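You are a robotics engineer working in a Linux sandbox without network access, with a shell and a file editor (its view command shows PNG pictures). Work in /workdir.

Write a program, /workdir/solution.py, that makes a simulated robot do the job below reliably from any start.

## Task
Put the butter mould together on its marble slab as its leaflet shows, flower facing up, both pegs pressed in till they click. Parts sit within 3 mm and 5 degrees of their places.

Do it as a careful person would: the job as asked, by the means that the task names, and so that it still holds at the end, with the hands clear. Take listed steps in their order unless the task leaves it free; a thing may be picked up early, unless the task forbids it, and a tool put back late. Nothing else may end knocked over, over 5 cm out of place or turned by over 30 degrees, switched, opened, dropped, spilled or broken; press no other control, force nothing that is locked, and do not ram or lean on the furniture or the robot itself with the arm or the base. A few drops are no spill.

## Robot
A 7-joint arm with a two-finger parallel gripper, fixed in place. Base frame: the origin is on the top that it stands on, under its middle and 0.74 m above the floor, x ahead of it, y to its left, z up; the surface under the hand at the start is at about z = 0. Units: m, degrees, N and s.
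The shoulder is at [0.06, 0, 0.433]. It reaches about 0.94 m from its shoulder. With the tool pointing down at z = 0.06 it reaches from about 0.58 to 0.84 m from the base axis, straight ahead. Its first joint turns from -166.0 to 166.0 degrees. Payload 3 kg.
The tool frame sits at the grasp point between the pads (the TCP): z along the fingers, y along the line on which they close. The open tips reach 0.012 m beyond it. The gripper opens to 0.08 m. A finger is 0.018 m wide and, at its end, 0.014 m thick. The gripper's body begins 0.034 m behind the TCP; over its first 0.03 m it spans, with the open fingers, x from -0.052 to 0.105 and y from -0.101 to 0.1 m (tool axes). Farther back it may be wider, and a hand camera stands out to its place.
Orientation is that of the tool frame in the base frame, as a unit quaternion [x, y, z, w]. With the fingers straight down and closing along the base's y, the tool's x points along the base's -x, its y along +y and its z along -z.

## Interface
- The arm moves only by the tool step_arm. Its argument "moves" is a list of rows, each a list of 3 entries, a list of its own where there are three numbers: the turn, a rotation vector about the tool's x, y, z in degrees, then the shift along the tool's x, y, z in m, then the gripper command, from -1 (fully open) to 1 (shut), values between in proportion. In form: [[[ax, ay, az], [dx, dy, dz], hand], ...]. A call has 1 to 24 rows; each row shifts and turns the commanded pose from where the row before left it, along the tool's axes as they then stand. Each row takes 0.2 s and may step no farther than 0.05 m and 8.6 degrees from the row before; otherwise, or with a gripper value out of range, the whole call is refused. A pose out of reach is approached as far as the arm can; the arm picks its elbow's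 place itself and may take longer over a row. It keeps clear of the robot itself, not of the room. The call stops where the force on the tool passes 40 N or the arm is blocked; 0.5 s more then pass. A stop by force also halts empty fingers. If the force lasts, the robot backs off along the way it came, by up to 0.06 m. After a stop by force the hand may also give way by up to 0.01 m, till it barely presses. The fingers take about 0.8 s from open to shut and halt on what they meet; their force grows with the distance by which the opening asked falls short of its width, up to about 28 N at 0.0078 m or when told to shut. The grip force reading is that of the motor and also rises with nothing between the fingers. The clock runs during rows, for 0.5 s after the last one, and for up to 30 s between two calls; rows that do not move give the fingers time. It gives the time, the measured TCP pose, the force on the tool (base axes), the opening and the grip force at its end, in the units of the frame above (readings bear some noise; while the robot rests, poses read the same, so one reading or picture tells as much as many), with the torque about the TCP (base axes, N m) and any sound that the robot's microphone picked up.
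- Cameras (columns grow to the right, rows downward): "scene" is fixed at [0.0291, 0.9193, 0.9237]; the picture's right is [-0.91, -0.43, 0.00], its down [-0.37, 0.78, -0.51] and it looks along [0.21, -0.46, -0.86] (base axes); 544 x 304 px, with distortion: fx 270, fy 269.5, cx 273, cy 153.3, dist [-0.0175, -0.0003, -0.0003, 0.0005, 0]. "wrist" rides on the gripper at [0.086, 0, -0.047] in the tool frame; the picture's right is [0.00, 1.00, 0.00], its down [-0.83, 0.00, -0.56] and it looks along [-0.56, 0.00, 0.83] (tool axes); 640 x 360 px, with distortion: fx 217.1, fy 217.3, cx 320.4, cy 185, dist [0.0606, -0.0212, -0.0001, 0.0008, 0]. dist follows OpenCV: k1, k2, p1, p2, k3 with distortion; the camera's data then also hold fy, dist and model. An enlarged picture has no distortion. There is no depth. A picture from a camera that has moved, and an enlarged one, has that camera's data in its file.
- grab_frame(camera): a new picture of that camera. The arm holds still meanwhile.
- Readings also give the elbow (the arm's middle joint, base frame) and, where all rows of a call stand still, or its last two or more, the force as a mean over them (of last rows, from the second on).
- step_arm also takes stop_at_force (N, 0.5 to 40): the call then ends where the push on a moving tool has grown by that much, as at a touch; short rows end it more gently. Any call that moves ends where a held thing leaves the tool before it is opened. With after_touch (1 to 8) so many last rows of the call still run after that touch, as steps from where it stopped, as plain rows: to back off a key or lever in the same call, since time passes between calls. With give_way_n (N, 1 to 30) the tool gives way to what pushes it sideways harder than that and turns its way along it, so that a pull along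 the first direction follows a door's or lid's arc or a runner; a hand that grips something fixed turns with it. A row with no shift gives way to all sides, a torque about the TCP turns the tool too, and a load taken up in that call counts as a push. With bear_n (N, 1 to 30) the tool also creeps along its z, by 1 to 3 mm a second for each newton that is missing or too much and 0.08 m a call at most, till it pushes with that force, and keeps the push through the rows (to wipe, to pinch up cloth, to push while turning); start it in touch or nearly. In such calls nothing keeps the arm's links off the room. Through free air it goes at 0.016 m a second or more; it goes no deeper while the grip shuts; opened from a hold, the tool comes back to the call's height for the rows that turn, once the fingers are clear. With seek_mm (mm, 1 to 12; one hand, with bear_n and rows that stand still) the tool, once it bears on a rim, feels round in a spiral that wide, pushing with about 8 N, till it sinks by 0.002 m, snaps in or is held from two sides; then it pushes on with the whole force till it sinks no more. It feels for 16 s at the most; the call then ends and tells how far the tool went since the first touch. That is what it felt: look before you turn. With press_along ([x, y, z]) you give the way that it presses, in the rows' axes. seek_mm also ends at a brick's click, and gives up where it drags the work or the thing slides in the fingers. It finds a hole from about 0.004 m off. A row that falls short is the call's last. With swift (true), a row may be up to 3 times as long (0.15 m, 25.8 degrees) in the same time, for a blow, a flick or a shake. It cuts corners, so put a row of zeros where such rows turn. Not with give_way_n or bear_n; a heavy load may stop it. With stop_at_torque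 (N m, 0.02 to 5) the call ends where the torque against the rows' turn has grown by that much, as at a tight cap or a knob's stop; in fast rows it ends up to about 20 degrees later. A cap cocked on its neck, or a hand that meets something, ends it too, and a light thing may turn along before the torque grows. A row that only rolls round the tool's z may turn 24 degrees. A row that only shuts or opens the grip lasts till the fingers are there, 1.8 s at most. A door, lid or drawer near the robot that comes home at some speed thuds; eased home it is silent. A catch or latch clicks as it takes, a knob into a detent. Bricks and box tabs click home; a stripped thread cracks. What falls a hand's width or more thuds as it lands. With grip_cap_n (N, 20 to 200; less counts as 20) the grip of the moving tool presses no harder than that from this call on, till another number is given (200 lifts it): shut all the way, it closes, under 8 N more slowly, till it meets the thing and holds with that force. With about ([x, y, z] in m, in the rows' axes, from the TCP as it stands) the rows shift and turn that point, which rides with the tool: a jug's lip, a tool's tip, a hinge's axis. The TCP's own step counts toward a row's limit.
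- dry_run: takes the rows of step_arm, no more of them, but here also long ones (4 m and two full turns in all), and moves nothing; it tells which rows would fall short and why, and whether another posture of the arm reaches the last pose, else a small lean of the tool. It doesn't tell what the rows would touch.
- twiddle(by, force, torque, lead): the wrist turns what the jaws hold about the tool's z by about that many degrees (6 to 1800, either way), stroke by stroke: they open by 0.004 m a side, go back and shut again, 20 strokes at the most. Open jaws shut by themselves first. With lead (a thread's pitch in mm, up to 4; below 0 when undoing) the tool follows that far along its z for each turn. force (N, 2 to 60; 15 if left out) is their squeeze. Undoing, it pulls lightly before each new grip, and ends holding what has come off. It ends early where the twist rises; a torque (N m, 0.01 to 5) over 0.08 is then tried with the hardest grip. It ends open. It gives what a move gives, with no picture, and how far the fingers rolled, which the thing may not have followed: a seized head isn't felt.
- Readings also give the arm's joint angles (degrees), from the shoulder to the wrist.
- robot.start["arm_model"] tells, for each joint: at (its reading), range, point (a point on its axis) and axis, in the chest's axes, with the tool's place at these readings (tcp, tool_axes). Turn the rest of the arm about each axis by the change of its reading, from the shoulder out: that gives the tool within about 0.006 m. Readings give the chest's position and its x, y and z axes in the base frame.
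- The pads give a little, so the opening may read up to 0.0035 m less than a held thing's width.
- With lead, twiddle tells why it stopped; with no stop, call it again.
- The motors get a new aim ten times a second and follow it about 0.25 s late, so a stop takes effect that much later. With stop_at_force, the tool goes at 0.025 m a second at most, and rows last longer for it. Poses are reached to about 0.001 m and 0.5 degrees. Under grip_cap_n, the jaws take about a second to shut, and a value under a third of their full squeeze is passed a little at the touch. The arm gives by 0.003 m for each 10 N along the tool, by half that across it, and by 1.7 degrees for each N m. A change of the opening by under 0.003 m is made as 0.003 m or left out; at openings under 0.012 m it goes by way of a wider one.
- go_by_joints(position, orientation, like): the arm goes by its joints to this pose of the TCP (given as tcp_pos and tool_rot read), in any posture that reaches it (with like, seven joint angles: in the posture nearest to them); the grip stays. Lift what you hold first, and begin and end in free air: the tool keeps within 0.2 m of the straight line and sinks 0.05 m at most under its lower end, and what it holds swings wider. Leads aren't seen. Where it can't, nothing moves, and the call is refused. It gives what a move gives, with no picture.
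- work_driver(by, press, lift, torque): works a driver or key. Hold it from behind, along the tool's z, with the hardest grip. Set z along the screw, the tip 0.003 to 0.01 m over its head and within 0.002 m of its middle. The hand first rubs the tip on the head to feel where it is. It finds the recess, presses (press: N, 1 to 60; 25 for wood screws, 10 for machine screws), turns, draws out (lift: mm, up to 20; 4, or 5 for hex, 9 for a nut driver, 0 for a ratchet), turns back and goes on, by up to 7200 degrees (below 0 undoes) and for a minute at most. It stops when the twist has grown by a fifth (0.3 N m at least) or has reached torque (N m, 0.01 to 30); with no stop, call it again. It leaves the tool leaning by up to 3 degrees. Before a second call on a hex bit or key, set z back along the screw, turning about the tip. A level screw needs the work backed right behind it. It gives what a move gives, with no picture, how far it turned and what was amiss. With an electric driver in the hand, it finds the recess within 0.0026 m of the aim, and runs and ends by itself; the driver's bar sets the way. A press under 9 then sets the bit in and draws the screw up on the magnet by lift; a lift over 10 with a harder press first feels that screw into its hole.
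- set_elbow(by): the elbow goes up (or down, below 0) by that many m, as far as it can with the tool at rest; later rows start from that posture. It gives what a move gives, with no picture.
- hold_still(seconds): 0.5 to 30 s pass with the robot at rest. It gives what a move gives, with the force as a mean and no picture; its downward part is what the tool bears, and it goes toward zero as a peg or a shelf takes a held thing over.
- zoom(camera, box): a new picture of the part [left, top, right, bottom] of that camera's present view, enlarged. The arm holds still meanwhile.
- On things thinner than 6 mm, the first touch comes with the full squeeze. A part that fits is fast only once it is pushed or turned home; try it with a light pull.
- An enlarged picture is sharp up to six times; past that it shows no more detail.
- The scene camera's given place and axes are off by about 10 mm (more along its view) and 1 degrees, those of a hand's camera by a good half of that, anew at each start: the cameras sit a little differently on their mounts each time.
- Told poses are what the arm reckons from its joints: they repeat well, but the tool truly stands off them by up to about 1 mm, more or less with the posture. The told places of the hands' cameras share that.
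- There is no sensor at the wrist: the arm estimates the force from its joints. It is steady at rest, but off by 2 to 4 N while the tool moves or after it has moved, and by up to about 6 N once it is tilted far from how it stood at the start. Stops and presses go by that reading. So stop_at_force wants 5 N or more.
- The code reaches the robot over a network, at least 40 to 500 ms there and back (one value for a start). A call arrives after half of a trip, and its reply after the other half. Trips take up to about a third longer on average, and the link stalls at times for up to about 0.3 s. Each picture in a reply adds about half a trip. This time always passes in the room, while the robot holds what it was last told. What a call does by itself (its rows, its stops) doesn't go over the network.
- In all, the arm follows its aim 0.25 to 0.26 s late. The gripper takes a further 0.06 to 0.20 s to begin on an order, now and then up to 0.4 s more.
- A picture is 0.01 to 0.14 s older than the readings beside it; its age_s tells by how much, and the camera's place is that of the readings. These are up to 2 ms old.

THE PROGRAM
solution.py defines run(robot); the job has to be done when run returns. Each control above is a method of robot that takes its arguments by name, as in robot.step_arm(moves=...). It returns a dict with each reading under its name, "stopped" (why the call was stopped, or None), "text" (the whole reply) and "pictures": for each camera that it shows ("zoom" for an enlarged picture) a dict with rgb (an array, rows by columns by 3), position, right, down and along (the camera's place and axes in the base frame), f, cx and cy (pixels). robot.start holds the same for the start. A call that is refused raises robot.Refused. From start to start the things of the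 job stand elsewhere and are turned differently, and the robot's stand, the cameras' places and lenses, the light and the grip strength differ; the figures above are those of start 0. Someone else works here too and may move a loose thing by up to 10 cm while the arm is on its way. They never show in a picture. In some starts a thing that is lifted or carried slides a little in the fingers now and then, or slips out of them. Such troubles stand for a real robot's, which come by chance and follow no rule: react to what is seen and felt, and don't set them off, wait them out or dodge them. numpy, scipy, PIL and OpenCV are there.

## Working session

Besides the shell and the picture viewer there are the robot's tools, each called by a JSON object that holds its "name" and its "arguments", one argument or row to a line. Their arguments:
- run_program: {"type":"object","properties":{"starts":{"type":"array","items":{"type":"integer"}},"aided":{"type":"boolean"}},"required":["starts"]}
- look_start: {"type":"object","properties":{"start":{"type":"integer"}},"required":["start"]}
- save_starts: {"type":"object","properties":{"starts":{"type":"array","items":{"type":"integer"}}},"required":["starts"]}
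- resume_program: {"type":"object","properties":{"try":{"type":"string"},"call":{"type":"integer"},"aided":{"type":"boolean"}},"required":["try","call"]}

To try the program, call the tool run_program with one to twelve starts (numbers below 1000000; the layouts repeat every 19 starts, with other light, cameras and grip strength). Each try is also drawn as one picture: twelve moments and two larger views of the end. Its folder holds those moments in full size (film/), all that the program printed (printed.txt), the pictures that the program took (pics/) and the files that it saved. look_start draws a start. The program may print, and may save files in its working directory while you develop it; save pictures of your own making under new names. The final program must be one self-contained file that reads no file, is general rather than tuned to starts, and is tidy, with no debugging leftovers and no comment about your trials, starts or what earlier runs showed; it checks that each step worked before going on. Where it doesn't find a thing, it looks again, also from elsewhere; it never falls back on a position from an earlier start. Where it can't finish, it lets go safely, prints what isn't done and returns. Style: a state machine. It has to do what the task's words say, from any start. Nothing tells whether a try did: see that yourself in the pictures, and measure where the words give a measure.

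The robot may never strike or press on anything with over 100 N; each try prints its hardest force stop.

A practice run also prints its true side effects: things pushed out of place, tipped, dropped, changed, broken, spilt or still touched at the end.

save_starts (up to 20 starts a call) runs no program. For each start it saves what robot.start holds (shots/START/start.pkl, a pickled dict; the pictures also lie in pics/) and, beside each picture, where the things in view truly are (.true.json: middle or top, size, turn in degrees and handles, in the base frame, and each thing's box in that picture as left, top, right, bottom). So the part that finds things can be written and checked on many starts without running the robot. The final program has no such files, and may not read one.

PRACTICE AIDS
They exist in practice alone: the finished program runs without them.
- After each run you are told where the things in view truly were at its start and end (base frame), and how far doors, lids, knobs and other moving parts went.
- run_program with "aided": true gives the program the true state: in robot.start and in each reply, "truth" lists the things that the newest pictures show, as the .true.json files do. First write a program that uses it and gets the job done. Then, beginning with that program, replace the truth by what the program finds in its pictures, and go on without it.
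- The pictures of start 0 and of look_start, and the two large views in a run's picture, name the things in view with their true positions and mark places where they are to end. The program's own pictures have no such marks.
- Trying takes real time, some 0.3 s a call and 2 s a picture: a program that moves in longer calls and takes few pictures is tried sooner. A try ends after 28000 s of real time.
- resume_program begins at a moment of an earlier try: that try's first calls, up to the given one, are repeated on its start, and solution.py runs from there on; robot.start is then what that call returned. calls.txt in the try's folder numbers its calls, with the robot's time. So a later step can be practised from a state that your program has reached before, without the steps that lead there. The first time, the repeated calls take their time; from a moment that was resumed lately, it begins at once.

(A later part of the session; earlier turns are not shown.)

```bash
cd /workdir; cat src/f_scene.py src/g_plan.py
```

```text
# ---------------------------------------------------------------------------------------- scene

def overview(views, colour, cell, height):
    """The hull of a colour over all that the arm can reach."""
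    return Hull(views, colour, (-300, -950, 4), (1000, 950, height), cell)


def upright(shape):
    return [shift(z=6 * bool(shape.pinches)) @ shape.stances[0]]


def lying(shape):
    return [shift(z=height) @ stance for stance in shape.stances for height in (3, 22, 96)]


def leaning(shape):
    poses = [spin(angle * towards(side)) @ stance for stance in shape.stances for side in range(0, 360, 90) for angle in (15, 35)]
    return [shift(z=6 - carry(pose, shape.corners)[:, 2].min()) @ pose for pose in poses]


class Scene:
    """What is known about the table and the things on it. The places of the mould are in the slab's frame."""

    def __init__(self):
        self.places = [Thing(shape, seat) for shape, seats in STEPS for seat in seats]
        self.slab, self.filled, self.unpressed, self.loose, self.fixtures = None, [], [], [], []
        self.unknown = Boxes.around([block(1200, 1200, (0, 280))])
        self.ground = self.table = self.bare = None

    @property
    def empty(self):
        return [place for place in self.places if place not in self.filled]

    @property
    def missing(self):
        """The shapes of the parts that have not been found."""
        shapes = [place.shape for place in self.empty]
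        for part in self.loose:
            with suppress(ValueError):
                shapes.remove(part.shape)
        return shapes

    def in_place(self, place):
        return Thing(place.shape, self.slab.pose @ place.pose)

    def vacate(self, place):
        self.filled.remove(place)
        self.unpressed = [other for other in self.unpressed if other is not place]

    def mould(self, without=None):
        return [self.slab, *(self.in_place(place) for place in self.filled if place is not without)] if self.slab else []

    def around(self, without=None):
        """The things that are not part of the mould."""
        return [thing for thing in self.fixtures + self.loose if thing is not without]

    def things(self, without=None):
        return self.mould() + self.around(without)

    def obstacles(self, without=None):
        return sum((thing.boxes for thing in self.things(without)), FIXED + self.unknown)

    def count(self, shape):
        return sum(thing.shape is shape for thing in self.fixtures)

    def find_slab(self, views):
        """Finds the slab with what is on it in wide pictures, each taken alone, as the camera's mount may not be known yet."""
        guesses = overview(views, 'white', 8, 60).guesses(SLAB, upright(SLAB), 5)
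        fits = []
        for pose in (guess @ half for guess in guesses for half in SLAB.symmetries[:1 + bool(self.filled)]):
            mould = [Thing(SLAB, pose), *(Thing(place.shape, pose @ place.pose) for place in self.filled)]
            fits += [(pose, locate(mould, [view], [], shift(*mould[0].centre), np.array([12, 12, 7, .6, .6, 5])))
                     for view in views if view.shows(view.project(mould[0].centre), 30)]
        fits = [(pose, fit) for pose, fit in fits if fit.support > .55]
        if not fits:
            raise SlabLost('the slab was not found')
        pose, fit = max(fits, key=lambda pair: pair[1].evidence)
        self.slab = Thing(SLAB, fit.motion @ pose)

    def find_fixtures(self, views):
        for shape, number, cell, height in ((LEAFLET, 1, 16, 320), (TRAY, 2, 6, 9)):
            if self.count(shape) < number:
                hull = overview(views, shape.colour, cell, height)
                for thing in self.fixtures:
                    hull.remove(thing)
                self.fixtures += recognise([shape] * (number - self.count(shape)), hull, views, self.things(), upright)

    def map_table(self, views):
        """Finds the table's top, the bare part of it, and what stands on it besides the known things."""
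        green, blue = (overview(views, colour, 10, 5) for colour in ('green', 'blue'))
        self.ground, self.bare = green.points[:, :, 0], green.filled[..., 0] > .7
        _, patches, sizes, _ = cv2.connectedComponentsWithStats(cv2.morphologyEx(self.bare.astype(np.uint8), cv2.MORPH_OPEN, np.ones((5, 5))))
        areas = sizes[:, cv2.CC_STAT_AREA] * (np.arange(len(sizes)) > 0)
        points = np.concatenate([self.ground[areas[patches] > areas.max() / 10],
                                 *(carry(thing.pose, thing.shape.corners) for thing in self.things())])
        middle, size, yaw = cv2.minAreaRect(points[:, :2].astype(np.float32))
        self.table = shift(*middle) @ spin(yaw * Z), np.array(size) / 2
        odd = self.on_table(self.ground, 0) & ((green.share + blue.share < .3) & (green.seeing > 1))[..., 0]
        odd = cv2.morphologyEx(odd.astype(np.uint8), cv2.MORPH_OPEN, np.ones((5, 5)))[::3, ::3] > 0
        height = 120 if self.count(LEAFLET) else 280
        cells = np.array([shift(x, y, height / 2) for x, y, _ in self.ground[::3, ::3][odd]]).reshape(-1, 4, 4)
        self.unknown = Boxes(cells, np.tile((20, 20, height / 2), (len(cells), 1)))
        self.explain()

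    def room_at(self, points, without=None):
        """How far places on the table are from the known things and the robot's stand."""
        known = sum((thing.boxes for thing in self.things(without)), Boxes(FIXED.poses[1:], FIXED.halves[1:]))
        posts = np.array([shift(*point[:2]) for point in points]).reshape(-1, 4, 4)
        return Boxes.around([block(1, 1, (1, 120))]).clearance(posts, known, 160)

    def explain(self):
        """Drops those unknown obstacles that have turned out to be known things."""
        still = self.room_at(self.unknown.poses[:, :3, 3]) > 45
        self.unknown = Boxes(self.unknown.poses[still], self.unknown.halves[still])

    def on_table(self, points, inset):
        pose, half = self.table
        return (np.abs(carry(inverse(pose), points)[..., :2]) < half - inset).all(-1)

    def stray_wood(self, hull, margin):
        """Leaves in a hull only what is over the table and is none of the known things."""
        hull.filled *= self.on_table(hull.points, 2 * margin)
        for thing in self.things():
            if thing.shape.colour != 'blue':
                hull.remove(thing, margin if thing.shape is not LEAFLET else 15)
        return hull

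    def wood_spots(self, views):
        """The places where the pictures show wood that is not accounted for, those near the slab first."""
        hull = self.stray_wood(overview(views, 'wood', 10, 35), 12)
        amount = cv2.GaussianBlur(hull.filled.max(2), (0, 0), 6)
        spots = hull.points[:, :, -1][(amount == cv2.dilate(amount, np.ones((21, 21)))) & (amount > .006)]
        return sorted(spots, key=lambda spot: np.linalg.norm(spot - self.slab.centre))

    def find_parts(self, views, spot, thorough):
        """Finds anew the parts round a spot. Where there are too many of a kind, those that fit best are kept."""
        self.loose = [part for part in self.loose if np.linalg.norm((part.centre - spot)[:2]) > 170]
        hull = self.stray_wood(Hull(views, 'wood', (*spot[:2] - 240, 2), (*spot[:2] + 240, 150), 4), 3)
        wanted = [place.shape for place in self.empty]
        for rests in (upright, lying, leaning)[:3 if thorough else 1]:
            found = recognise(wanted if rests is upright else self.missing, hull, views, self.things(), rests)
            for part in found:
                part.pose = settled(part, views, self.things() + [other for other in found if other is not part]).pose
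                stand = {PEG: HOLDER, LONG_BOARD: RAILS, SHORT_BOARD: RAILS}.get(part.shape)
                if stand and slant(part.pose[:3, 2]) < 5 and abs(part.pose[2, 3] - 8) < 3 and not self.filled:
                    self.fixtures.append(Thing(stand, part.pose.copy()))
            parts = sorted(self.loose + found, key=lambda part: -part.support)
            self.loose = [part for shape in dict.fromkeys(wanted)
                          for part in [part for part in parts if part.shape is shape][:wanted.count(shape)]]
        self.explain()

    def free_spots(self, part):
        """A few bare places, well within reach, where a part may be put down."""
        points = self.ground[::2, ::2][self.bare[::2, ::2]] * (1, 1, 0)
        room = cv2.distanceTransform(self.bare.astype(np.uint8), cv2.DIST_L2, 5)[::2, ::2][self.bare[::2, ::2]] * 10
        room = np.minimum(room + 20, self.room_at(points, part))
        merit = (room - .5 * np.abs(np.linalg.norm((points - SHOULDER)[:, :2], axis=1) - 480)
                 - .1 * np.linalg.norm(points - part.centre, axis=1))
        merit[room < 45 + part.shape.size.max() / 4] = -np.inf
        spots = []
        while len(spots) < 3 and merit.max(initial=-np.inf) > -np.inf:
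            spots.append(points[merit.argmax()])
            merit[np.linalg.norm(points - spots[-1], axis=1) < 130] = -np.inf
        return spots


# --------------------------------------------------------------------------------------- grasps

STAND_OFF = 65.
TAKING_SPARE, LEAVING_SPARE = 22., 9.


def hand_boxes(opening):
    return PALM + fingers(min(opening, FULL_OPENING))


@dataclass
class Holds:
    """Ways of holding a part: the tool's poses in the part's frame, the widths there and how insecure each is."""
    poses: np.ndarray
    widths: np.ndarray
    costs: np.ndarray

    def with_another(self, pose, width):
        return Holds(np.append(self.poses, [pose], 0), np.append(self.widths, width), np.append(self.costs, 0))


@cache
def holds_of(shape):
    def depths(poses, points):
        return shape.depth(points @ poses[:, :3, :3].transpose(0, 2, 1) + poses[:, None, :3, 3])

    kept = []
    for pinch in shape.pinches:
        along = X if abs(pinch.axis[2]) > .5 else Z
        frame = np.eye(4)
        frame[:3, :3] = np.column_stack([np.cross(pinch.axis, along), pinch.axis, along])
        poses = np.array([shift(*place) @ frame @ spin(angle * Y) @ spin(roll * Z)
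                          for place in pinch.places for angle in range(0, 360, 10) for roll in (0, 180)])
        poses = poses[PALM.clearance(poses, shape.boxes) > 4]
        inner = min(pinch.width + LEAVING_SPARE, FULL_OPENING) / 2
        poses = poses[depths(poses, grid((-9, 0, 9), both_ways(inner), range(12, -60, -8))).min(1) > .5]
        pads = [grid(np.linspace(-8, 8, 7), [side], np.linspace(-7, 11, 10)) for side in both_ways(pinch.width / 2 - 1.5)]
        contact = np.min([ramp(depths(poses, pad), 1, -1).mean(1) for pad in pads], 0)
        contact /= contact.max()
        kept += [(pose, pinch.width, 2.5 * (1 - share) ** 2) for pose, share in zip(poses, contact) if share > .17]
    return Holds(*map(np.array, zip(*kept)))


def hand_costs(part, holds, obstacles, spare):
    """How awkward each way of holding a part is where it stands; infinite where the hand has no room."""
    tools = part.pose @ holds.poses
    tilt, slope = np.degrees(np.arccos(np.clip(-tools[:, 2, 2], -1, 1))), np.degrees(np.arcsin(np.clip(tools[:, 2, 1], -1, 1)))
    lever = np.linalg.norm((tools[:, :3, 3] - part.centre)[:, :2], axis=1)
    costs = holds.costs / 2 + (tilt / 45) ** 2 + (slope / 20) ** 2 + (lever / 60) ** 2 * (.2 + part.shape.volume / 1e5)
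    costs[(tilt > 92) | (np.abs(slope) > 50)] = np.inf
    for width in np.unique(holds.widths):
        for boxes, least, ample in ((fingers(min(width + spare, FULL_OPENING)), .9, 3), (PALM, 2.5, 14)):
            for back in (0, STAND_OFF / 2):
                index = np.flatnonzero((holds.widths == width) & np.isfinite(costs))
                gap = boxes.clearance(tools[index] @ shift(z=-back), obstacles, ample)
                costs[index] += np.where(gap < least, np.inf, .4 * ramp(gap, ample, least))
    return costs


def arm_cost(tool, rise, obstacles):
    """How awkward it is for the arm to come to a pose of the tool along the fingers and from above."""
    joints, cost = posture(tool)
    if joints is None:
        return np.inf
    near = [posture(pose, joints) for pose in (tool @ shift(z=-STAND_OFF), shift(z=rise) @ tool)]
    if any(other is None for other, _ in near):
        return np.inf
    forearm, wrist, _ = link_frames(np.array([joints] + [other for other, _ in near]))
    gap = min(FOREARM_BOXES.clearance(forearm, obstacles).min(), WRIST_BOXES.clearance(wrist, obstacles).min())
    return np.inf if gap < 5 else max(cost, *(other for _, other in near)) + ramp(gap, 25, 5)


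@dataclass
class Goal:
    """Where a part is let go: its pose, and the place in the mould that it then drops into, by so much."""
    pose: np.ndarray
    place: Thing = None
    drop: float = 0.

    @property
    def hover(self):
        """How far above it the part is still clear."""
        return self.place.shape.hover - self.drop if self.place else 15.


@dataclass
class Transfer:
    part: Thing
    hold: np.ndarray
    width: float
    goal: Goal
    cost: float


def plan_transfer(part, goals, rests, obstacles, shunned, held=None):
    """The first leg of the easiest way to bring a part to a goal, if need be by way of rests on the table.

    The cost of the arm's posture is taken as middling until a promising way needs it. None if there is no way.
    """
    shape, middling, regrip = part.shape, .7, 3.
    holds = holds_of(shape).with_another(held.hold, held.width) if held else holds_of(shape)
    stops = [Goal(part.pose), *goals, *rests]
    costs = np.array([hand_costs(Thing(shape, stop.pose), holds, obstacles, LEAVING_SPARE if stop.place else TAKING_SPARE)
                      for stop in stops]) + middling
    checked = np.zeros(costs.shape, bool)
    for stop, row in zip(stops, costs):
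        if stop.place:
            lenses = (shift(z=stop.hover) @ stop.pose @ holds.poses @ CAMERA_IN_TOOL)[:, :3, 3]
            foot = stop.pose[:3, 3] + (10 - stop.drop) * Z
            row += stop.drop / 6 + apart(part.pose, stop.pose)[1] / 180
            row[np.isfinite(row)] += hidden(lenses[np.isfinite(row)], foot, [obstacles.planes()])
    if held:
        costs[0, :-1], costs[0, -1], checked[0, -1] = np.inf, 0, True
    ends, possible = np.arange(1, 1 + len(goals)), np.isfinite(costs)
    tools = np.concatenate([stop.pose @ holds.poses[row] for stop, row in zip(stops, possible)])
    for _ in range(1500):
        values = np.full(len(stops), np.inf)
        values[ends] = 0
        for _ in range(4 if rests else 1):
            onward = (costs + values[:, None]).min(0)
            values[1 + len(goals):] = regrip + (costs[1 + len(goals):] + onward).min(1)
        if not np.isfinite((costs[0] + onward).min()):
            break
        steps, here = [], 0
        while here not in ends:
            hold = (costs[here] + onward).argmin()
            steps += [(here, hold), (here := (costs[:, hold] + values).argmin(), hold)]
        unchecked = [step for step in steps if not checked[step]]
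        if not unchecked:
            there, hold = steps[1]
            return Transfer(part, holds.poses[hold], holds.widths[hold], stops[there], sum(costs[step] for step in steps))
        for stop, hold in unchecked:
            tool = stops[stop].pose @ holds.poses[hold]
            failures = sum(max(apart(tool, other)) < 17 for other in shunned)
            rise = max(50, stops[stop].hover + 15)
            alike = np.isfinite(costs) & ~checked
            alike[alike] = np.abs(tools[alike[possible]] - tool).max((1, 2)) < .01
            costs[alike] += arm_cost(tool, rise, obstacles) - middling + 2.5 * failures
            checked |= alike
    return None


def seat_goals(scene, places):
    return [Goal(shift(z=drop) @ scene.slab.pose @ place.pose @ symmetry, place, drop)
            for place in places for symmetry in place.shape.symmetries for drop in place.shape.drops]


def rest_goals(scene, part, stances):
    return [Goal(shift(*spot) @ spin((azimuth(spot) + yaw) * Z) @ stance)
            for spot in scene.free_spots(part) for stance in stances for yaw in range(0, 360, 45)]


def fingertips_on(point, obstacles):
    """The easiest pose of the tool in which the shut fingertips bear on a point from above."""
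    tools = np.array([hand_pose(point, yaw, pitch) @ shift(9 * np.sign(pitch), 0, -12)
                      for yaw in range(0, 360, 15) for pitch in both_ways(0, 10, 20, 30, 45)])
    tools = tools[PALM.clearance(tools, obstacles) > 6]
    costs = [arm_cost(tool, 40, obstacles) + slant(-tool[:3, 2]) / 8 for tool in tools]
    if not np.isfinite(costs).any():
        raise NoWay('the fingertips cannot get there')
    return tools[np.argmin(costs)]
```

```bash
cd /workdir; cat src/h_job.py; cat dev/tail.py; cat mk.sh
```

```text
# ------------------------------------------------------------------------------------------ job

MOST_SETBACKS = 30
SEEN = .5
PLACE_TOLERANCE = np.array([3., 5.])


class Job:
    """The state machine. Each state is a method that returns the next state."""

    def __init__(self, robot):
        self.robot, self.arm, self.eye, self.scene = robot, Arm(robot), Eye(), Scene()
        self.random = np.random.default_rng(0)
        self.wide = View(robot.start['pictures']['wrist'], fingers(self.arm.opening), self.eye)
        self.views, self.leads, self.shunned = [], [], []
        self.transfer, self.calibrated, self.setbacks, self.sweeps, self.tries = None, False, 0, 0, 0

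    def run(self):
        state = self.survey
        while state and self.setbacks < MOST_SETBACKS:
            try:
                state = state()
            except (Trouble, self.robot.Refused) as trouble:
                print(f'{state.__name__}: {trouble}')
                self.setbacks += 1
                state = self.recover(trouble)
        self.wind_up()

    def recover(self, trouble):
        """The state that gets the job going again."""
        if isinstance(trouble, SlabLost) or not self.calibrated:
            return self.survey
        if isinstance(trouble, Slipped):
            self.leads = [self.arm.pose[:3, 3]]
            return self.inspect if np.linalg.norm((self.leads[0] - self.scene.slab.centre)[:2]) < 220 else self.choose
        if self.transfer:
            self.shunned.append((self.transfer.goal if self.arm.loaded else self.transfer.part).pose @ self.transfer.hold)
        return self.inspect if isinstance(trouble, Stuck) else self.choose

    def wind_up(self):
        """Sets down what may still be in the fingers, takes the hand clear and tells what is not done."""
        arm = self.arm
        if arm.loaded:
            with suppress(Trouble, self.robot.Refused):
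                part = self.held[0]
                goals = rest_goals(self.scene, part, part.shape.stances)
                self.transfer = plan_transfer(part, goals, [], self.scene.obstacles(), [], self.transfer) or self.transfer
                if not self.transfer.goal.place:
                    self.go(self.above_goal(30))
        with suppress(Trouble, self.robot.Refused):
            if arm.loaded:
                arm.feel_to(shift(z=-arm.pose[2, 3]) @ arm.pose, 7)
                self.let_go()
            arm.move(shift(z=max(0, 240 - arm.aim[2, 3])) @ arm.aim)
        for place in self.scene.empty:
            print(f'not done: a {place.shape.name} is not in its place')
        for place in self.scene.unpressed:
            print(f'not done: a {place.shape.name} is not pressed home')

    # ------------------------------------------------------------------------- moving and looking

    @property
    def held(self):
        """The part in the fingers, as a list of one or none."""
        return [Thing(self.transfer.part.shape, self.arm.pose @ inverse(self.transfer.hold))] if self.arm.loaded else []

    def with_held(self, boxes):
        """Some boxes of the tool together with those of the part that it holds."""
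        return sum((part.boxes.moved(inverse(self.arm.pose)) for part in self.held), boxes)

    @property
    def hand(self):
        return self.with_held(hand_boxes(self.arm.opening))

    def go(self, goal, then=None):
        """Rises till the hand is clear, goes over by the joints and comes down to a pose, ready for the next one."""
        arm, hand, obstacles = self.arm, self.hand, self.scene.obstacles()
        last = posture(goal, None if then is None else posture(then)[0])[0]
        if last is None:
            raise NoWay('a pose is out of reach')
        for room in (MARGIN, MARGIN, 2 * MARGIN, 3 * MARGIN):
            arm.move(lifted(arm.aim, arm.joints, hand, obstacles, room)[0])
            with suppress(NoWay):
                for joints in route(arm.joints, lifted(goal, last, hand, obstacles, room)[1], hand, obstacles, self.random):
                    arm.take_posture(joints)
                return arm.move(goal)
        raise NoWay('there is no clear way for the arm')

    def picture(self, points=None, show_held=False):
        """A picture of the hand's camera at rest, enlarged round some points if they are given."""
        time.sleep(.35)
        if points is None:
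            picture = self.robot.grab_frame(camera='wrist')['pictures']['wrist']
        else:
            picture = self.robot.zoom(camera='wrist', box=self.wide.box_round(points, self.arm.pose))['pictures']['zoom']
        in_the_way = fingers(self.arm.opening)
        view = View(picture, in_the_way if show_held else self.with_held(in_the_way), self.eye)
        self.arm.pose = view.tool
        return view

    def look_from(self, poses, points=None):
        views = []
        for pose in poses:
            with suppress(NoWay):
                self.go(pose)
                views.append(self.picture(points))
        if not views:
            raise NoWay('there is no place to look from')
        return views

    def look_round(self, spot, radius, distances):
        """Enlarged pictures of the surroundings of a spot, from several sides."""
        rim = np.array([spot + radius * towards(angle) for angle in range(0, 360, 30)])
        return self.look_from(viewpoints(spot, distances, self.arm.joints, self.hand, self.scene.obstacles(), self.random), rim)

    def sweep(self):
        """Wide pictures from high over the table, from other places each time."""
        self.sweeps += 1
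        angles = np.arange(-84, 85, 28) + 14 * (self.sweeps % 3 - 1)
        stops = zip(angles, itertools.cycle([(380, 30), (540, 25)][::(-1) ** self.sweeps]))
        poses = [hand_pose(SHOULDER * (1, 1, 0) + reach * towards(angle) + 400 * Z, angle, pitch) for angle, (reach, pitch) in stops]
        self.views = self.look_from(poses[::-1] if azimuth(self.arm.pose[:3, 3]) > 0 else poses)

    # ------------------------------------------------------------------------------------ finding

    def survey(self):
        """Looks over the whole table for the slab."""
        self.sweep()
        self.scene.find_slab(self.views)
        return self.inspect if self.calibrated else self.calibrate

    def calibrate(self):
        """Learns from the slab how the camera truly sits, and maps the table."""
        scene, slab = self.scene, self.scene.slab
        near = self.look_round(slab.centre, 150, (440, 440, 440))
        self.eye.mount = np.eye(4)
        self.eye.mount, slab.pose = first_mount(slab, near, [])
        if self.eye.calibrate(slab, near, [], (4, 2.5)) > SEEN * .7:
            scene.find_fixtures(self.views + near)
            scene.map_table(self.views)
            near += self.look_round(slab.centre, 130, (280, 280, 200))
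            self.calibrated = self.eye.calibrate(slab, near + self.views, scene.around(), (3, 2, 1.5)) > SEEN
        if not self.calibrated:
            raise SlabLost('the slab does not fit its pictures')
        self.leads = scene.wood_spots(self.views)
        return self.search

    def search(self):
        """Looks closely at the next place that may hold missing parts."""
        scene = self.scene
        if not self.leads:
            self.setbacks += 4
            self.sweep()
            scene.find_fixtures(self.views)
            self.leads = scene.wood_spots(self.views)
        if not self.leads:
            raise Trouble(f'no {scene.missing[0].name} was found')
        spot = self.leads.pop(0) * (1, 1, 0) + 40 * Z
        scene.find_parts(self.look_round(spot, 190, (360, 360, 360)), spot, thorough=self.setbacks > 0)
        if not scene.missing:
            self.leads = []
        return self.search if scene.missing and (self.leads or self.sweeps < 2) else self.choose

    # ------------------------------------------------------------------------------------- taking

    def choose(self):
        """Plans how to bring a part to its place for the next step of the leaflet."""
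        scene, held = self.scene, self.transfer if self.arm.loaded else None
        if scene.unpressed and not held:
            return self.press
        if not scene.empty:
            return self.inspect
        shape = scene.empty[0].shape
        parts = self.held or [part for part in scene.loose if part.shape is shape]
        if not parts or (self.leads and not held):
            return self.search
        if parts[0].shape is shape:
            goals, via = seat_goals(scene, [place for place in scene.empty if place.shape is shape]), shape.stances
        else:
            goals, via = rest_goals(scene, parts[0], parts[0].shape.stances), []
        plans = []
        for stances in ([], via):
            if not any(plan.cost < 8 for plan in plans):
                plans += filter(None, (plan_transfer(part, goals, rest_goals(scene, part, stances), scene.obstacles(part), self.shunned, held)
                                       for part in parts))
        if not plans:
            self.setbacks += 4
            self.leads = [part.centre for part in parts if not held]
            raise NoWay(f'there is no way to bring the {shape.name} to its place')
        self.transfer, self.tries = min(plans, key=lambda plan: plan.cost), 0
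        return self.bring if held else self.approach

    def approach(self):
        """Goes up to the part and checks that it still stands as it did."""
        scene, part, hold = self.scene, self.transfer.part, self.transfer.hold
        self.arm.set_jaws(self.transfer.width + TAKING_SPARE)
        self.go(part.pose @ hold @ shift(z=-STAND_OFF), part.pose @ hold)
        views = [self.picture(carry(part.pose, 1.2 * part.shape.corners - .2 * part.shape.centre))]
        found, fit = examine(part, views, scene.things(part), np.array([4, 4, 1, 1, 1, 3]))
        if fit.support < SEEN:
            scene.loose.remove(part)
            self.leads.insert(0, part.centre)
            raise Trouble(f'the {part.shape.name} is not where it was')
        before, part.pose = part.pose, settled(found, views, scene.things(part)).pose
        if max(misfit(part.shape, part.pose, before)) > 6:
            raise Trouble(f'the {part.shape.name} has shifted')
        return self.grip

    def grip(self):
        arm, transfer = self.arm, self.transfer
        part, tool = transfer.part, transfer.part.pose @ transfer.hold
        arm.move(tool @ shift(z=-STAND_OFF))
        if not arm.reaches(tool):
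            raise NoWay(f'the {part.shape.name} is out of reach')
        if arm.feel_to(tool, 9, 5) < 3:
            arm.set_jaws(0)
            arm.loaded = abs(arm.opening + .6 - transfer.width) < 3.5
        if not arm.loaded:
            arm.set_jaws(transfer.width + TAKING_SPARE)
            arm.move(tool @ shift(z=-STAND_OFF), 15)
            self.leads = [part.centre]
            raise Trouble(f'the fingers did not close squarely on the {part.shape.name}')
        self.scene.loose.remove(part)
        return self.bring

    # ------------------------------------------------------------------------------------ placing

    def above_goal(self, height):
        """The pose of the tool that holds the part so high over its goal."""
        return shift(z=height) @ self.transfer.goal.pose @ self.transfer.hold

    def bring(self):
        goal = self.transfer.goal
        self.go(self.above_goal(goal.hover + 15), self.above_goal(0))
        return self.align if goal.place else self.put_down

    def measure(self):
        """Finds how the part sits in the fingers and where the mould stands."""
        scene, transfer, part = self.scene, self.transfer, self.held[0]
        both = np.concatenate([carry(pose, part.shape.corners) for pose in (part.pose, scene.in_place(transfer.goal.place).pose)])
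        views = [self.picture(None, True), self.picture(both, True)]
        part, turn = self.held[0], 4 if part.shape is PLUNGER else .7
        for doubt in ((3, 1, 3, .7, 4, turn), (9, 1, 9, 1.5, 12, turn)):
            in_hand = locate([part], views, scene.things(), self.arm.pose, np.array(doubt))
            if in_hand.support > SEEN + .1:
                break
        if in_hand.support < SEEN * .7:
            raise Trouble(f'the {part.shape.name} cannot be made out in the fingers')
        part.pose = in_hand.motion @ part.pose
        transfer.hold = inverse(part.pose) @ self.arm.pose
        mould = locate(scene.mould(), views, [part, *scene.around()], shift(*scene.slab.centre), np.array([2, 2, 1.5, .2, .2, 1]))
        if mould.support < SEEN:
            raise Stuck('the mould does not look as it should')
        scene.slab.pose, transfer.goal.pose = mould.motion @ scene.slab.pose, mould.motion @ transfer.goal.pose
        return in_hand.support, mould.support

    def align(self):
        """Brings the part right over its place, by looking at both."""
        arm, transfer = self.arm, self.transfer
        for _ in range(5):
            before = transfer.hold
            self.measure()
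            if max(apart(before, transfer.hold)) > 7:
                self.setbacks += 1
                return self.choose
            over = self.above_goal(transfer.goal.hover - 4)
            if np.linalg.norm((over - arm.pose)[:3, 3] * (1, 1, .3)) < 1.2 and apart(arm.pose, over)[1] < .8:
                break
            arm.feel_to(over, 9, 5)
        return self.insert

    def insert(self):
        """Lowers the part into its place. A peg needs a firm push once it is in its hole."""
        arm, goal = self.arm, self.transfer.goal
        if goal.place.shape is PEG:
            entered = arm.feel_to(self.above_goal(goal.hover - 25), 8) < 4 and arm.feel_to(self.above_goal(-2), 30) < 20
        else:
            beyond = 0 if goal.drop else 1.5
            entered = arm.feel_to(self.above_goal(-beyond), 9) < beyond + 2.5
        if entered:
            return self.release
        arm.follow([self.above_goal(goal.hover)], 10)
        self.tries += 1
        if self.tries < 3:
            return self.align
        raise Stuck(f'the {goal.place.shape.name} does not go into its place')

    def let_go(self):
        arm = self.arm
        arm.loaded = False
        arm.set_jaws(self.transfer.width + LEAVING_SPARE)
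        arm.follow([arm.aim @ shift(z=-STAND_OFF)], 12)

    def put_down(self):
        """Sets the part on the table, to be taken anew."""
        self.arm.feel_to(self.above_goal(-10), 7)
        self.scene.loose += self.held
        self.let_go()
        return self.choose

    def release(self):
        place = self.transfer.goal.place
        self.let_go()
        self.scene.filled.append(place)
        if place.shape is PEG:
            self.scene.unpressed.append(place)
            return self.press
        return self.verify

    def press(self):
        """Presses a peg in with the shut fingertips till it clicks."""
        arm, scene, place = self.arm, self.scene, self.scene.unpressed[0]
        arm.set_jaws(0)
        tool = fingertips_on(carry(scene.in_place(place).pose, PEG.size * Z), scene.obstacles())
        self.go(shift(z=32) @ tool, tool)
        clicks = arm.clicks
        for aside in (0 * X, *(1.5 * towards(angle) for angle in (0, 180, 90, 270))):
            arm.feel_to(shift(*aside - 15 * Z) @ tool, 36, 2)
            home = arm.clicks > clicks or arm.pose[2, 3] < tool[2, 3] + 2.5
            print('press', arm.clicks - clicks, (arm.pose - tool)[:3, 3])
            arm.follow([shift(z=45 if home else 32) @ tool], 15)
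            if home:
                break
        if not home:
            self.setbacks += 3
            raise Stuck('the peg does not click')
        scene.unpressed.remove(place)
        return self.choose

    # ----------------------------------------------------------------------------------- checking

    def astray(self, place, views):
        """Whether the pictures show that the part of a place is not in it."""
        scene = self.scene
        part, others = scene.in_place(place), scene.mould(place) + scene.around()
        found, fit = examine(part, views, others, np.array([2, 2, 5 if place in scene.unpressed else 2, 1.5, 1.5, 2]))
        off = np.array(misfit(part.shape, found.pose, part.pose))
        print('check', part.shape.name, (inverse(part.pose) @ found.pose)[:3, 3].round(1), round(off[1], 1), round(fit.support, 2), round(fit.evidence))
        if fit.support < SEEN:
            return fit.evidence < -5
        return (off > PLACE_TOLERANCE + (20 * (place in scene.unpressed), 0)).any()

    def verify(self):
        """Checks from where the hand is that the part has stayed in its place."""
        place = self.transfer.goal.place
        view = self.picture(carry(self.scene.in_place(place).pose, 1.2 * place.shape.corners - .2 * place.shape.centre))
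        return self.inspect if self.astray(place, [view]) else self.choose

    def inspect(self):
        """Checks from several sides where the slab is, and that all that was put on it is in its place."""
        scene = self.scene
        views = self.look_round(scene.slab.centre + 40 * Z, 140, (280, 280, 280))
        slab, fit = examine(scene.slab, views, scene.mould()[1:] + scene.around(), np.array([4, 4, 1, .2, .2, 2]))
        if fit.support < SEEN:
            raise SlabLost('the slab is not where it was')
        scene.slab = slab
        for place in [place for place in scene.filled if self.astray(place, views)]:
            print(f'inspect: a {place.shape.name} is not in its place')
            scene.vacate(place)
            self.leads, self.setbacks = [slab.centre], self.setbacks + 2
        return self.choose if scene.empty or scene.unpressed else None


def run(robot):
    Job(robot).run()


# ======================================================================= development only
import pickle, time, traceback, copy
np.set_printoptions(precision=1, suppress=True, linewidth=200)
NAMES = {'grooved marble slab': SLAB, 'long mould board': LONG_BOARD, 'short mould board': SHORT_BOARD, 'walnut yoke': YOKE,
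         'carved flower print': PRINT, 'butter plunger': PLUNGER, 'boxwood peg': PEG, 'butter mould leaflet': LEAFLET,
         'mould parts board': TRAY, 'mould board rack': TRAY}
LOG = []
COST = {}
T0 = time.time()
LIMIT = 6600
STOP = None
TXT = open('log.txt', 'w')
def say(*a):
    print(*a, file=TXT, flush=True)
_print = print
def print(*a, **k):
    if 'file' in k or a[0] not in ('check', 'press'): _print(*a, **k)
    if 'file' not in k: _print('   !!', *a, file=TXT, flush=True)
def desc(p): return '%.1f %.1f %.1f yaw %.1f tilt %.1f' % (*p[:3, 3], heading(p[:3, 0]), slant(p[:3, 2]))
def plain(t): return None if t is None else (t.shape.name, t.pose.copy())
import io, base64
SAVED = {}
RESUME = None
SHAPES = {s.name: s for s in (*NAMES.values(), RAILS, HOLDER)}
CLASSES = {c.__name__: c for c in (Thing, Scene, Eye, Boxes, Transfer, Goal)}
def freeze(job):
    class P(pickle.Pickler):
        def persistent_id(self, o): return o.name if isinstance(o, Shape) else o.__name__ if isinstance(o, type) and o.__name__ in CLASSES else None
    f = io.BytesIO()
    P(f).dump(({k: v for k, v in vars(job).items() if k not in ('robot', 'arm', 'views', 'wide')}, {k: v for k, v in vars(job.arm).items() if k != 'robot'}))
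    return zlib.compress(f.getvalue())
def thaw(data):
    class U(pickle.Unpickler):
        def persistent_load(self, n): return SHAPES.get(n) or CLASSES[n]
    return U(io.BytesIO(zlib.decompress(data))).load()
import zlib
class Spy:
    def __init__(self, robot):
        self.r, self.start, self.Refused, self.n, self.t, self.truth, self.job = robot, robot.start, robot.Refused, 0, 0, None, None
    def __getattr__(self, name):
        def call(**k):
            self.n += 1
            if time.time() - T0 > LIMIT: raise SystemError('out of real time')
            t0 = time.time()
            try:
                r = getattr(self.r, name)(**k)
                c = COST.setdefault(name, [0, 0, 0]); c[0] += 1; c[1] += time.time() - t0; c[2] += r.get('t', self.t) - self.t
            except self.Refused as e:
                say('   #%d %s REFUSED %s' % (self.n, name, e), self.job.arm.joints.round(), np.round(k.get('like', []))); raise
            self.t = r.get('t', self.t)
            if r.get('truth'): self.truth = r['truth']
            e = dict(n=self.n, call=name, args=k, reply={a: b for a, b in r.items() if a not in ('pictures', 'text', 'arm_model')})
            for cam, p in (r.get('pictures') or {}).items():
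                j, sc = self.job, self.job.scene
                e['pic'] = dict(cam=cam, data={a: b for a, b in p.items() if a != 'rgb'}, opening=j.arm.opening, mount=j.eye.mount.copy(), cast=j.eye.cast.copy(),
                                state=self.state, slab=plain(sc.slab), loose=[plain(t) for t in sc.loose], fixtures=[plain(t) for t in sc.fixtures],
                                filled=[sc.places.index(t) for t in sc.filled], held=[plain(t) for t in j.held], tool=j.arm.pose.copy(),
                                aim=j.arm.aim.copy(), part=plain(j.transfer.part) if j.transfer else None, goal=j.transfer.goal.pose.copy() if j.transfer else None)
            LOG.append(e)
            if name == 'dry_run':
                if 'fall short' in r['text']: say('   #%d dry_run %s' % (self.n, r['text'][:300]))
            elif r.get('stopped') or r.get('heard') or 'out of reach' in r['text']:
                say('   #%d %s stopped=%s heard=%s f=%s tcp=%s w=%.1f q=%s' % (self.n, name, r.get('stopped'), r.get('heard'), r.get('force'), np.array(r['tcp_pos']) * 1e3, r['gripper_width'] * 1e3, np.round(r['joint angles'])))
            if name == 'go_by_joints' and np.abs(np.array(r['joint angles']) - k['like']).max() > 6 and abs(k['like'][1]) > 8:
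                say('   #%d posture off' % self.n, np.array(k['like']), np.array(r['joint angles']))
            return r
        return call
def versus(thing):
    T = SPY.truth or []
    T = T if isinstance(T, list) else T['things']
    c = [t for t in T if NAMES.get(t['name']) is thing.shape]
    if not c: return ''
    mid = carry(thing.pose, (thing.shape.corners.max(0) + thing.shape.corners.min(0)) / 2)
    t = min(c, key=lambda t: np.linalg.norm(np.array(t['centre']) * 1e3 - mid))
    yaw = t.get('yaw', 0) + (90 if thing.shape is YOKE else 180 if thing.shape is LONG_BOARD else 0)
    per = 360 if thing.shape is LONG_BOARD else 180
    return '[err %s %.0f truetilt %s]' % (mid - np.array(t['centre']) * 1e3, 0 if thing.shape.round else (heading(thing.pose[:3, 0]) - yaw + per / 2) % per - per / 2, t.get('tilt'))
def traced(cls, name, after=None):
    f = getattr(cls, name)
    def g(self, *a, **k):
        t0 = time.process_time()
        if cls is Job and name in STATES:
            SPY.state = name; say('%s #%d t=%.0f real=%.0f' % (name.upper(), SPY.n, SPY.t, time.time() - T0))
            if STOP and STOP(self, name): raise SystemError('stop')
            SAVED[SPY.n] = (name, freeze(self))
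        r = f(self, *a, **k)
        if after: after(self, r, *a)
        if time.process_time() - t0 > 4: say('   (%s took %.0f s cpu)' % (name, time.process_time() - t0))
        return r
    g.__name__ = name
    setattr(cls, name, g)
def listing(things):
    for t in things: say('     ', t.shape.name, desc(t.pose), versus(t))
def plan_text(j, r):
    t = j.transfer
    if t and r and r.__name__ in ('approach', 'bring'):
        q = [posture(p @ t.hold)[0] for p in (t.part.pose, t.goal.pose)]
        say('   plan', t.part.shape.name, 'cost %.1f' % t.cost, 'hold', t.hold[:3, 3], 'tilt %.0f' % slant(-(t.part.pose @ t.hold)[:3, 2]), 'w', t.width, 'drop', t.goal.drop, 'seat' if t.goal.place else 'rest ' + desc(t.goal.pose), 'q', *[None if a is None else a.round() for a in q])
def measured(j, r):
    t = j.transfer
    d = inverse(t.goal.pose) @ j.held[0].pose
    say('   #%d sup %s off %s %s hold %s %s slab %s' % (SPY.n, '%.2f %.2f' % tuple(r)[:2] if r else '', d[:3, 3], turn_of(d), t.hold[:3, 3], '%.1f' % slant(-t.hold[:3, 2]), desc(j.scene.slab.pose)), versus(j.held[0]), versus(j.scene.slab))
STATES = [n for n in 'survey calibrate search choose approach grip bring align insert put_down release press verify inspect wind_up make_room slide'.split() if hasattr(Job, n)]
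AFTER = dict(survey=lambda j, r: listing([j.scene.slab]),
             calibrate=lambda j, r: (listing(j.scene.things()), say('   mount', j.eye.mount[:3, 3], turn_of(j.eye.mount).round(2).tolist(), 'cast', j.eye.cast.round(2).tolist(), 'unknown', len(j.scene.unknown.poses), 'leads', *j.leads)),
             search=lambda j, r: listing(j.scene.loose), choose=plan_text,
             approach=lambda j, r: listing([j.transfer.part]),
             grip=lambda j, r: say('   width %.1f' % j.arm.opening, 'q', j.arm.joints.round()),
             insert=lambda j, r: say('   ends', (inverse(j.transfer.goal.pose) @ j.held[0].pose)[:3, 3], 'q', j.arm.joints.round()))
for n in STATES: traced(Job, n, AFTER.get(n))
traced(Job, 'measure', measured)
def run(robot):
    global SPY
    SPY = Spy(robot)
    SPY.job = Job(SPY)
    t0 = time.time()
    try:
        SPY.job.run()
    except Exception:
        say(traceback.format_exc()[-1500:]); _print(traceback.format_exc()[-200:])
    finally:
        pickle.dump(LOG, open('log.pkl', 'wb')); pickle.dump(SAVED, open('states.pkl', 'wb'))
        say('cost', {k: [round(x) for x in v] for k, v in COST.items()})
        _print('calls', SPY.n, 'sim', SPY.t, 'real %.0f' % (time.time() - t0), 'cpu %.0f' % time.process_time(), 'setbacks', SPY.job.setbacks)
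#!/bin/bash
# mk.sh dev | final
cd /workdir
if [ "$1" = final ]; then cat src/*.py > solution.py; else cat src/*.py dev/tail.py > solution.py; fi
python -c "import ast;ast.parse(open('solution.py').read())" && wc -l solution.py
```

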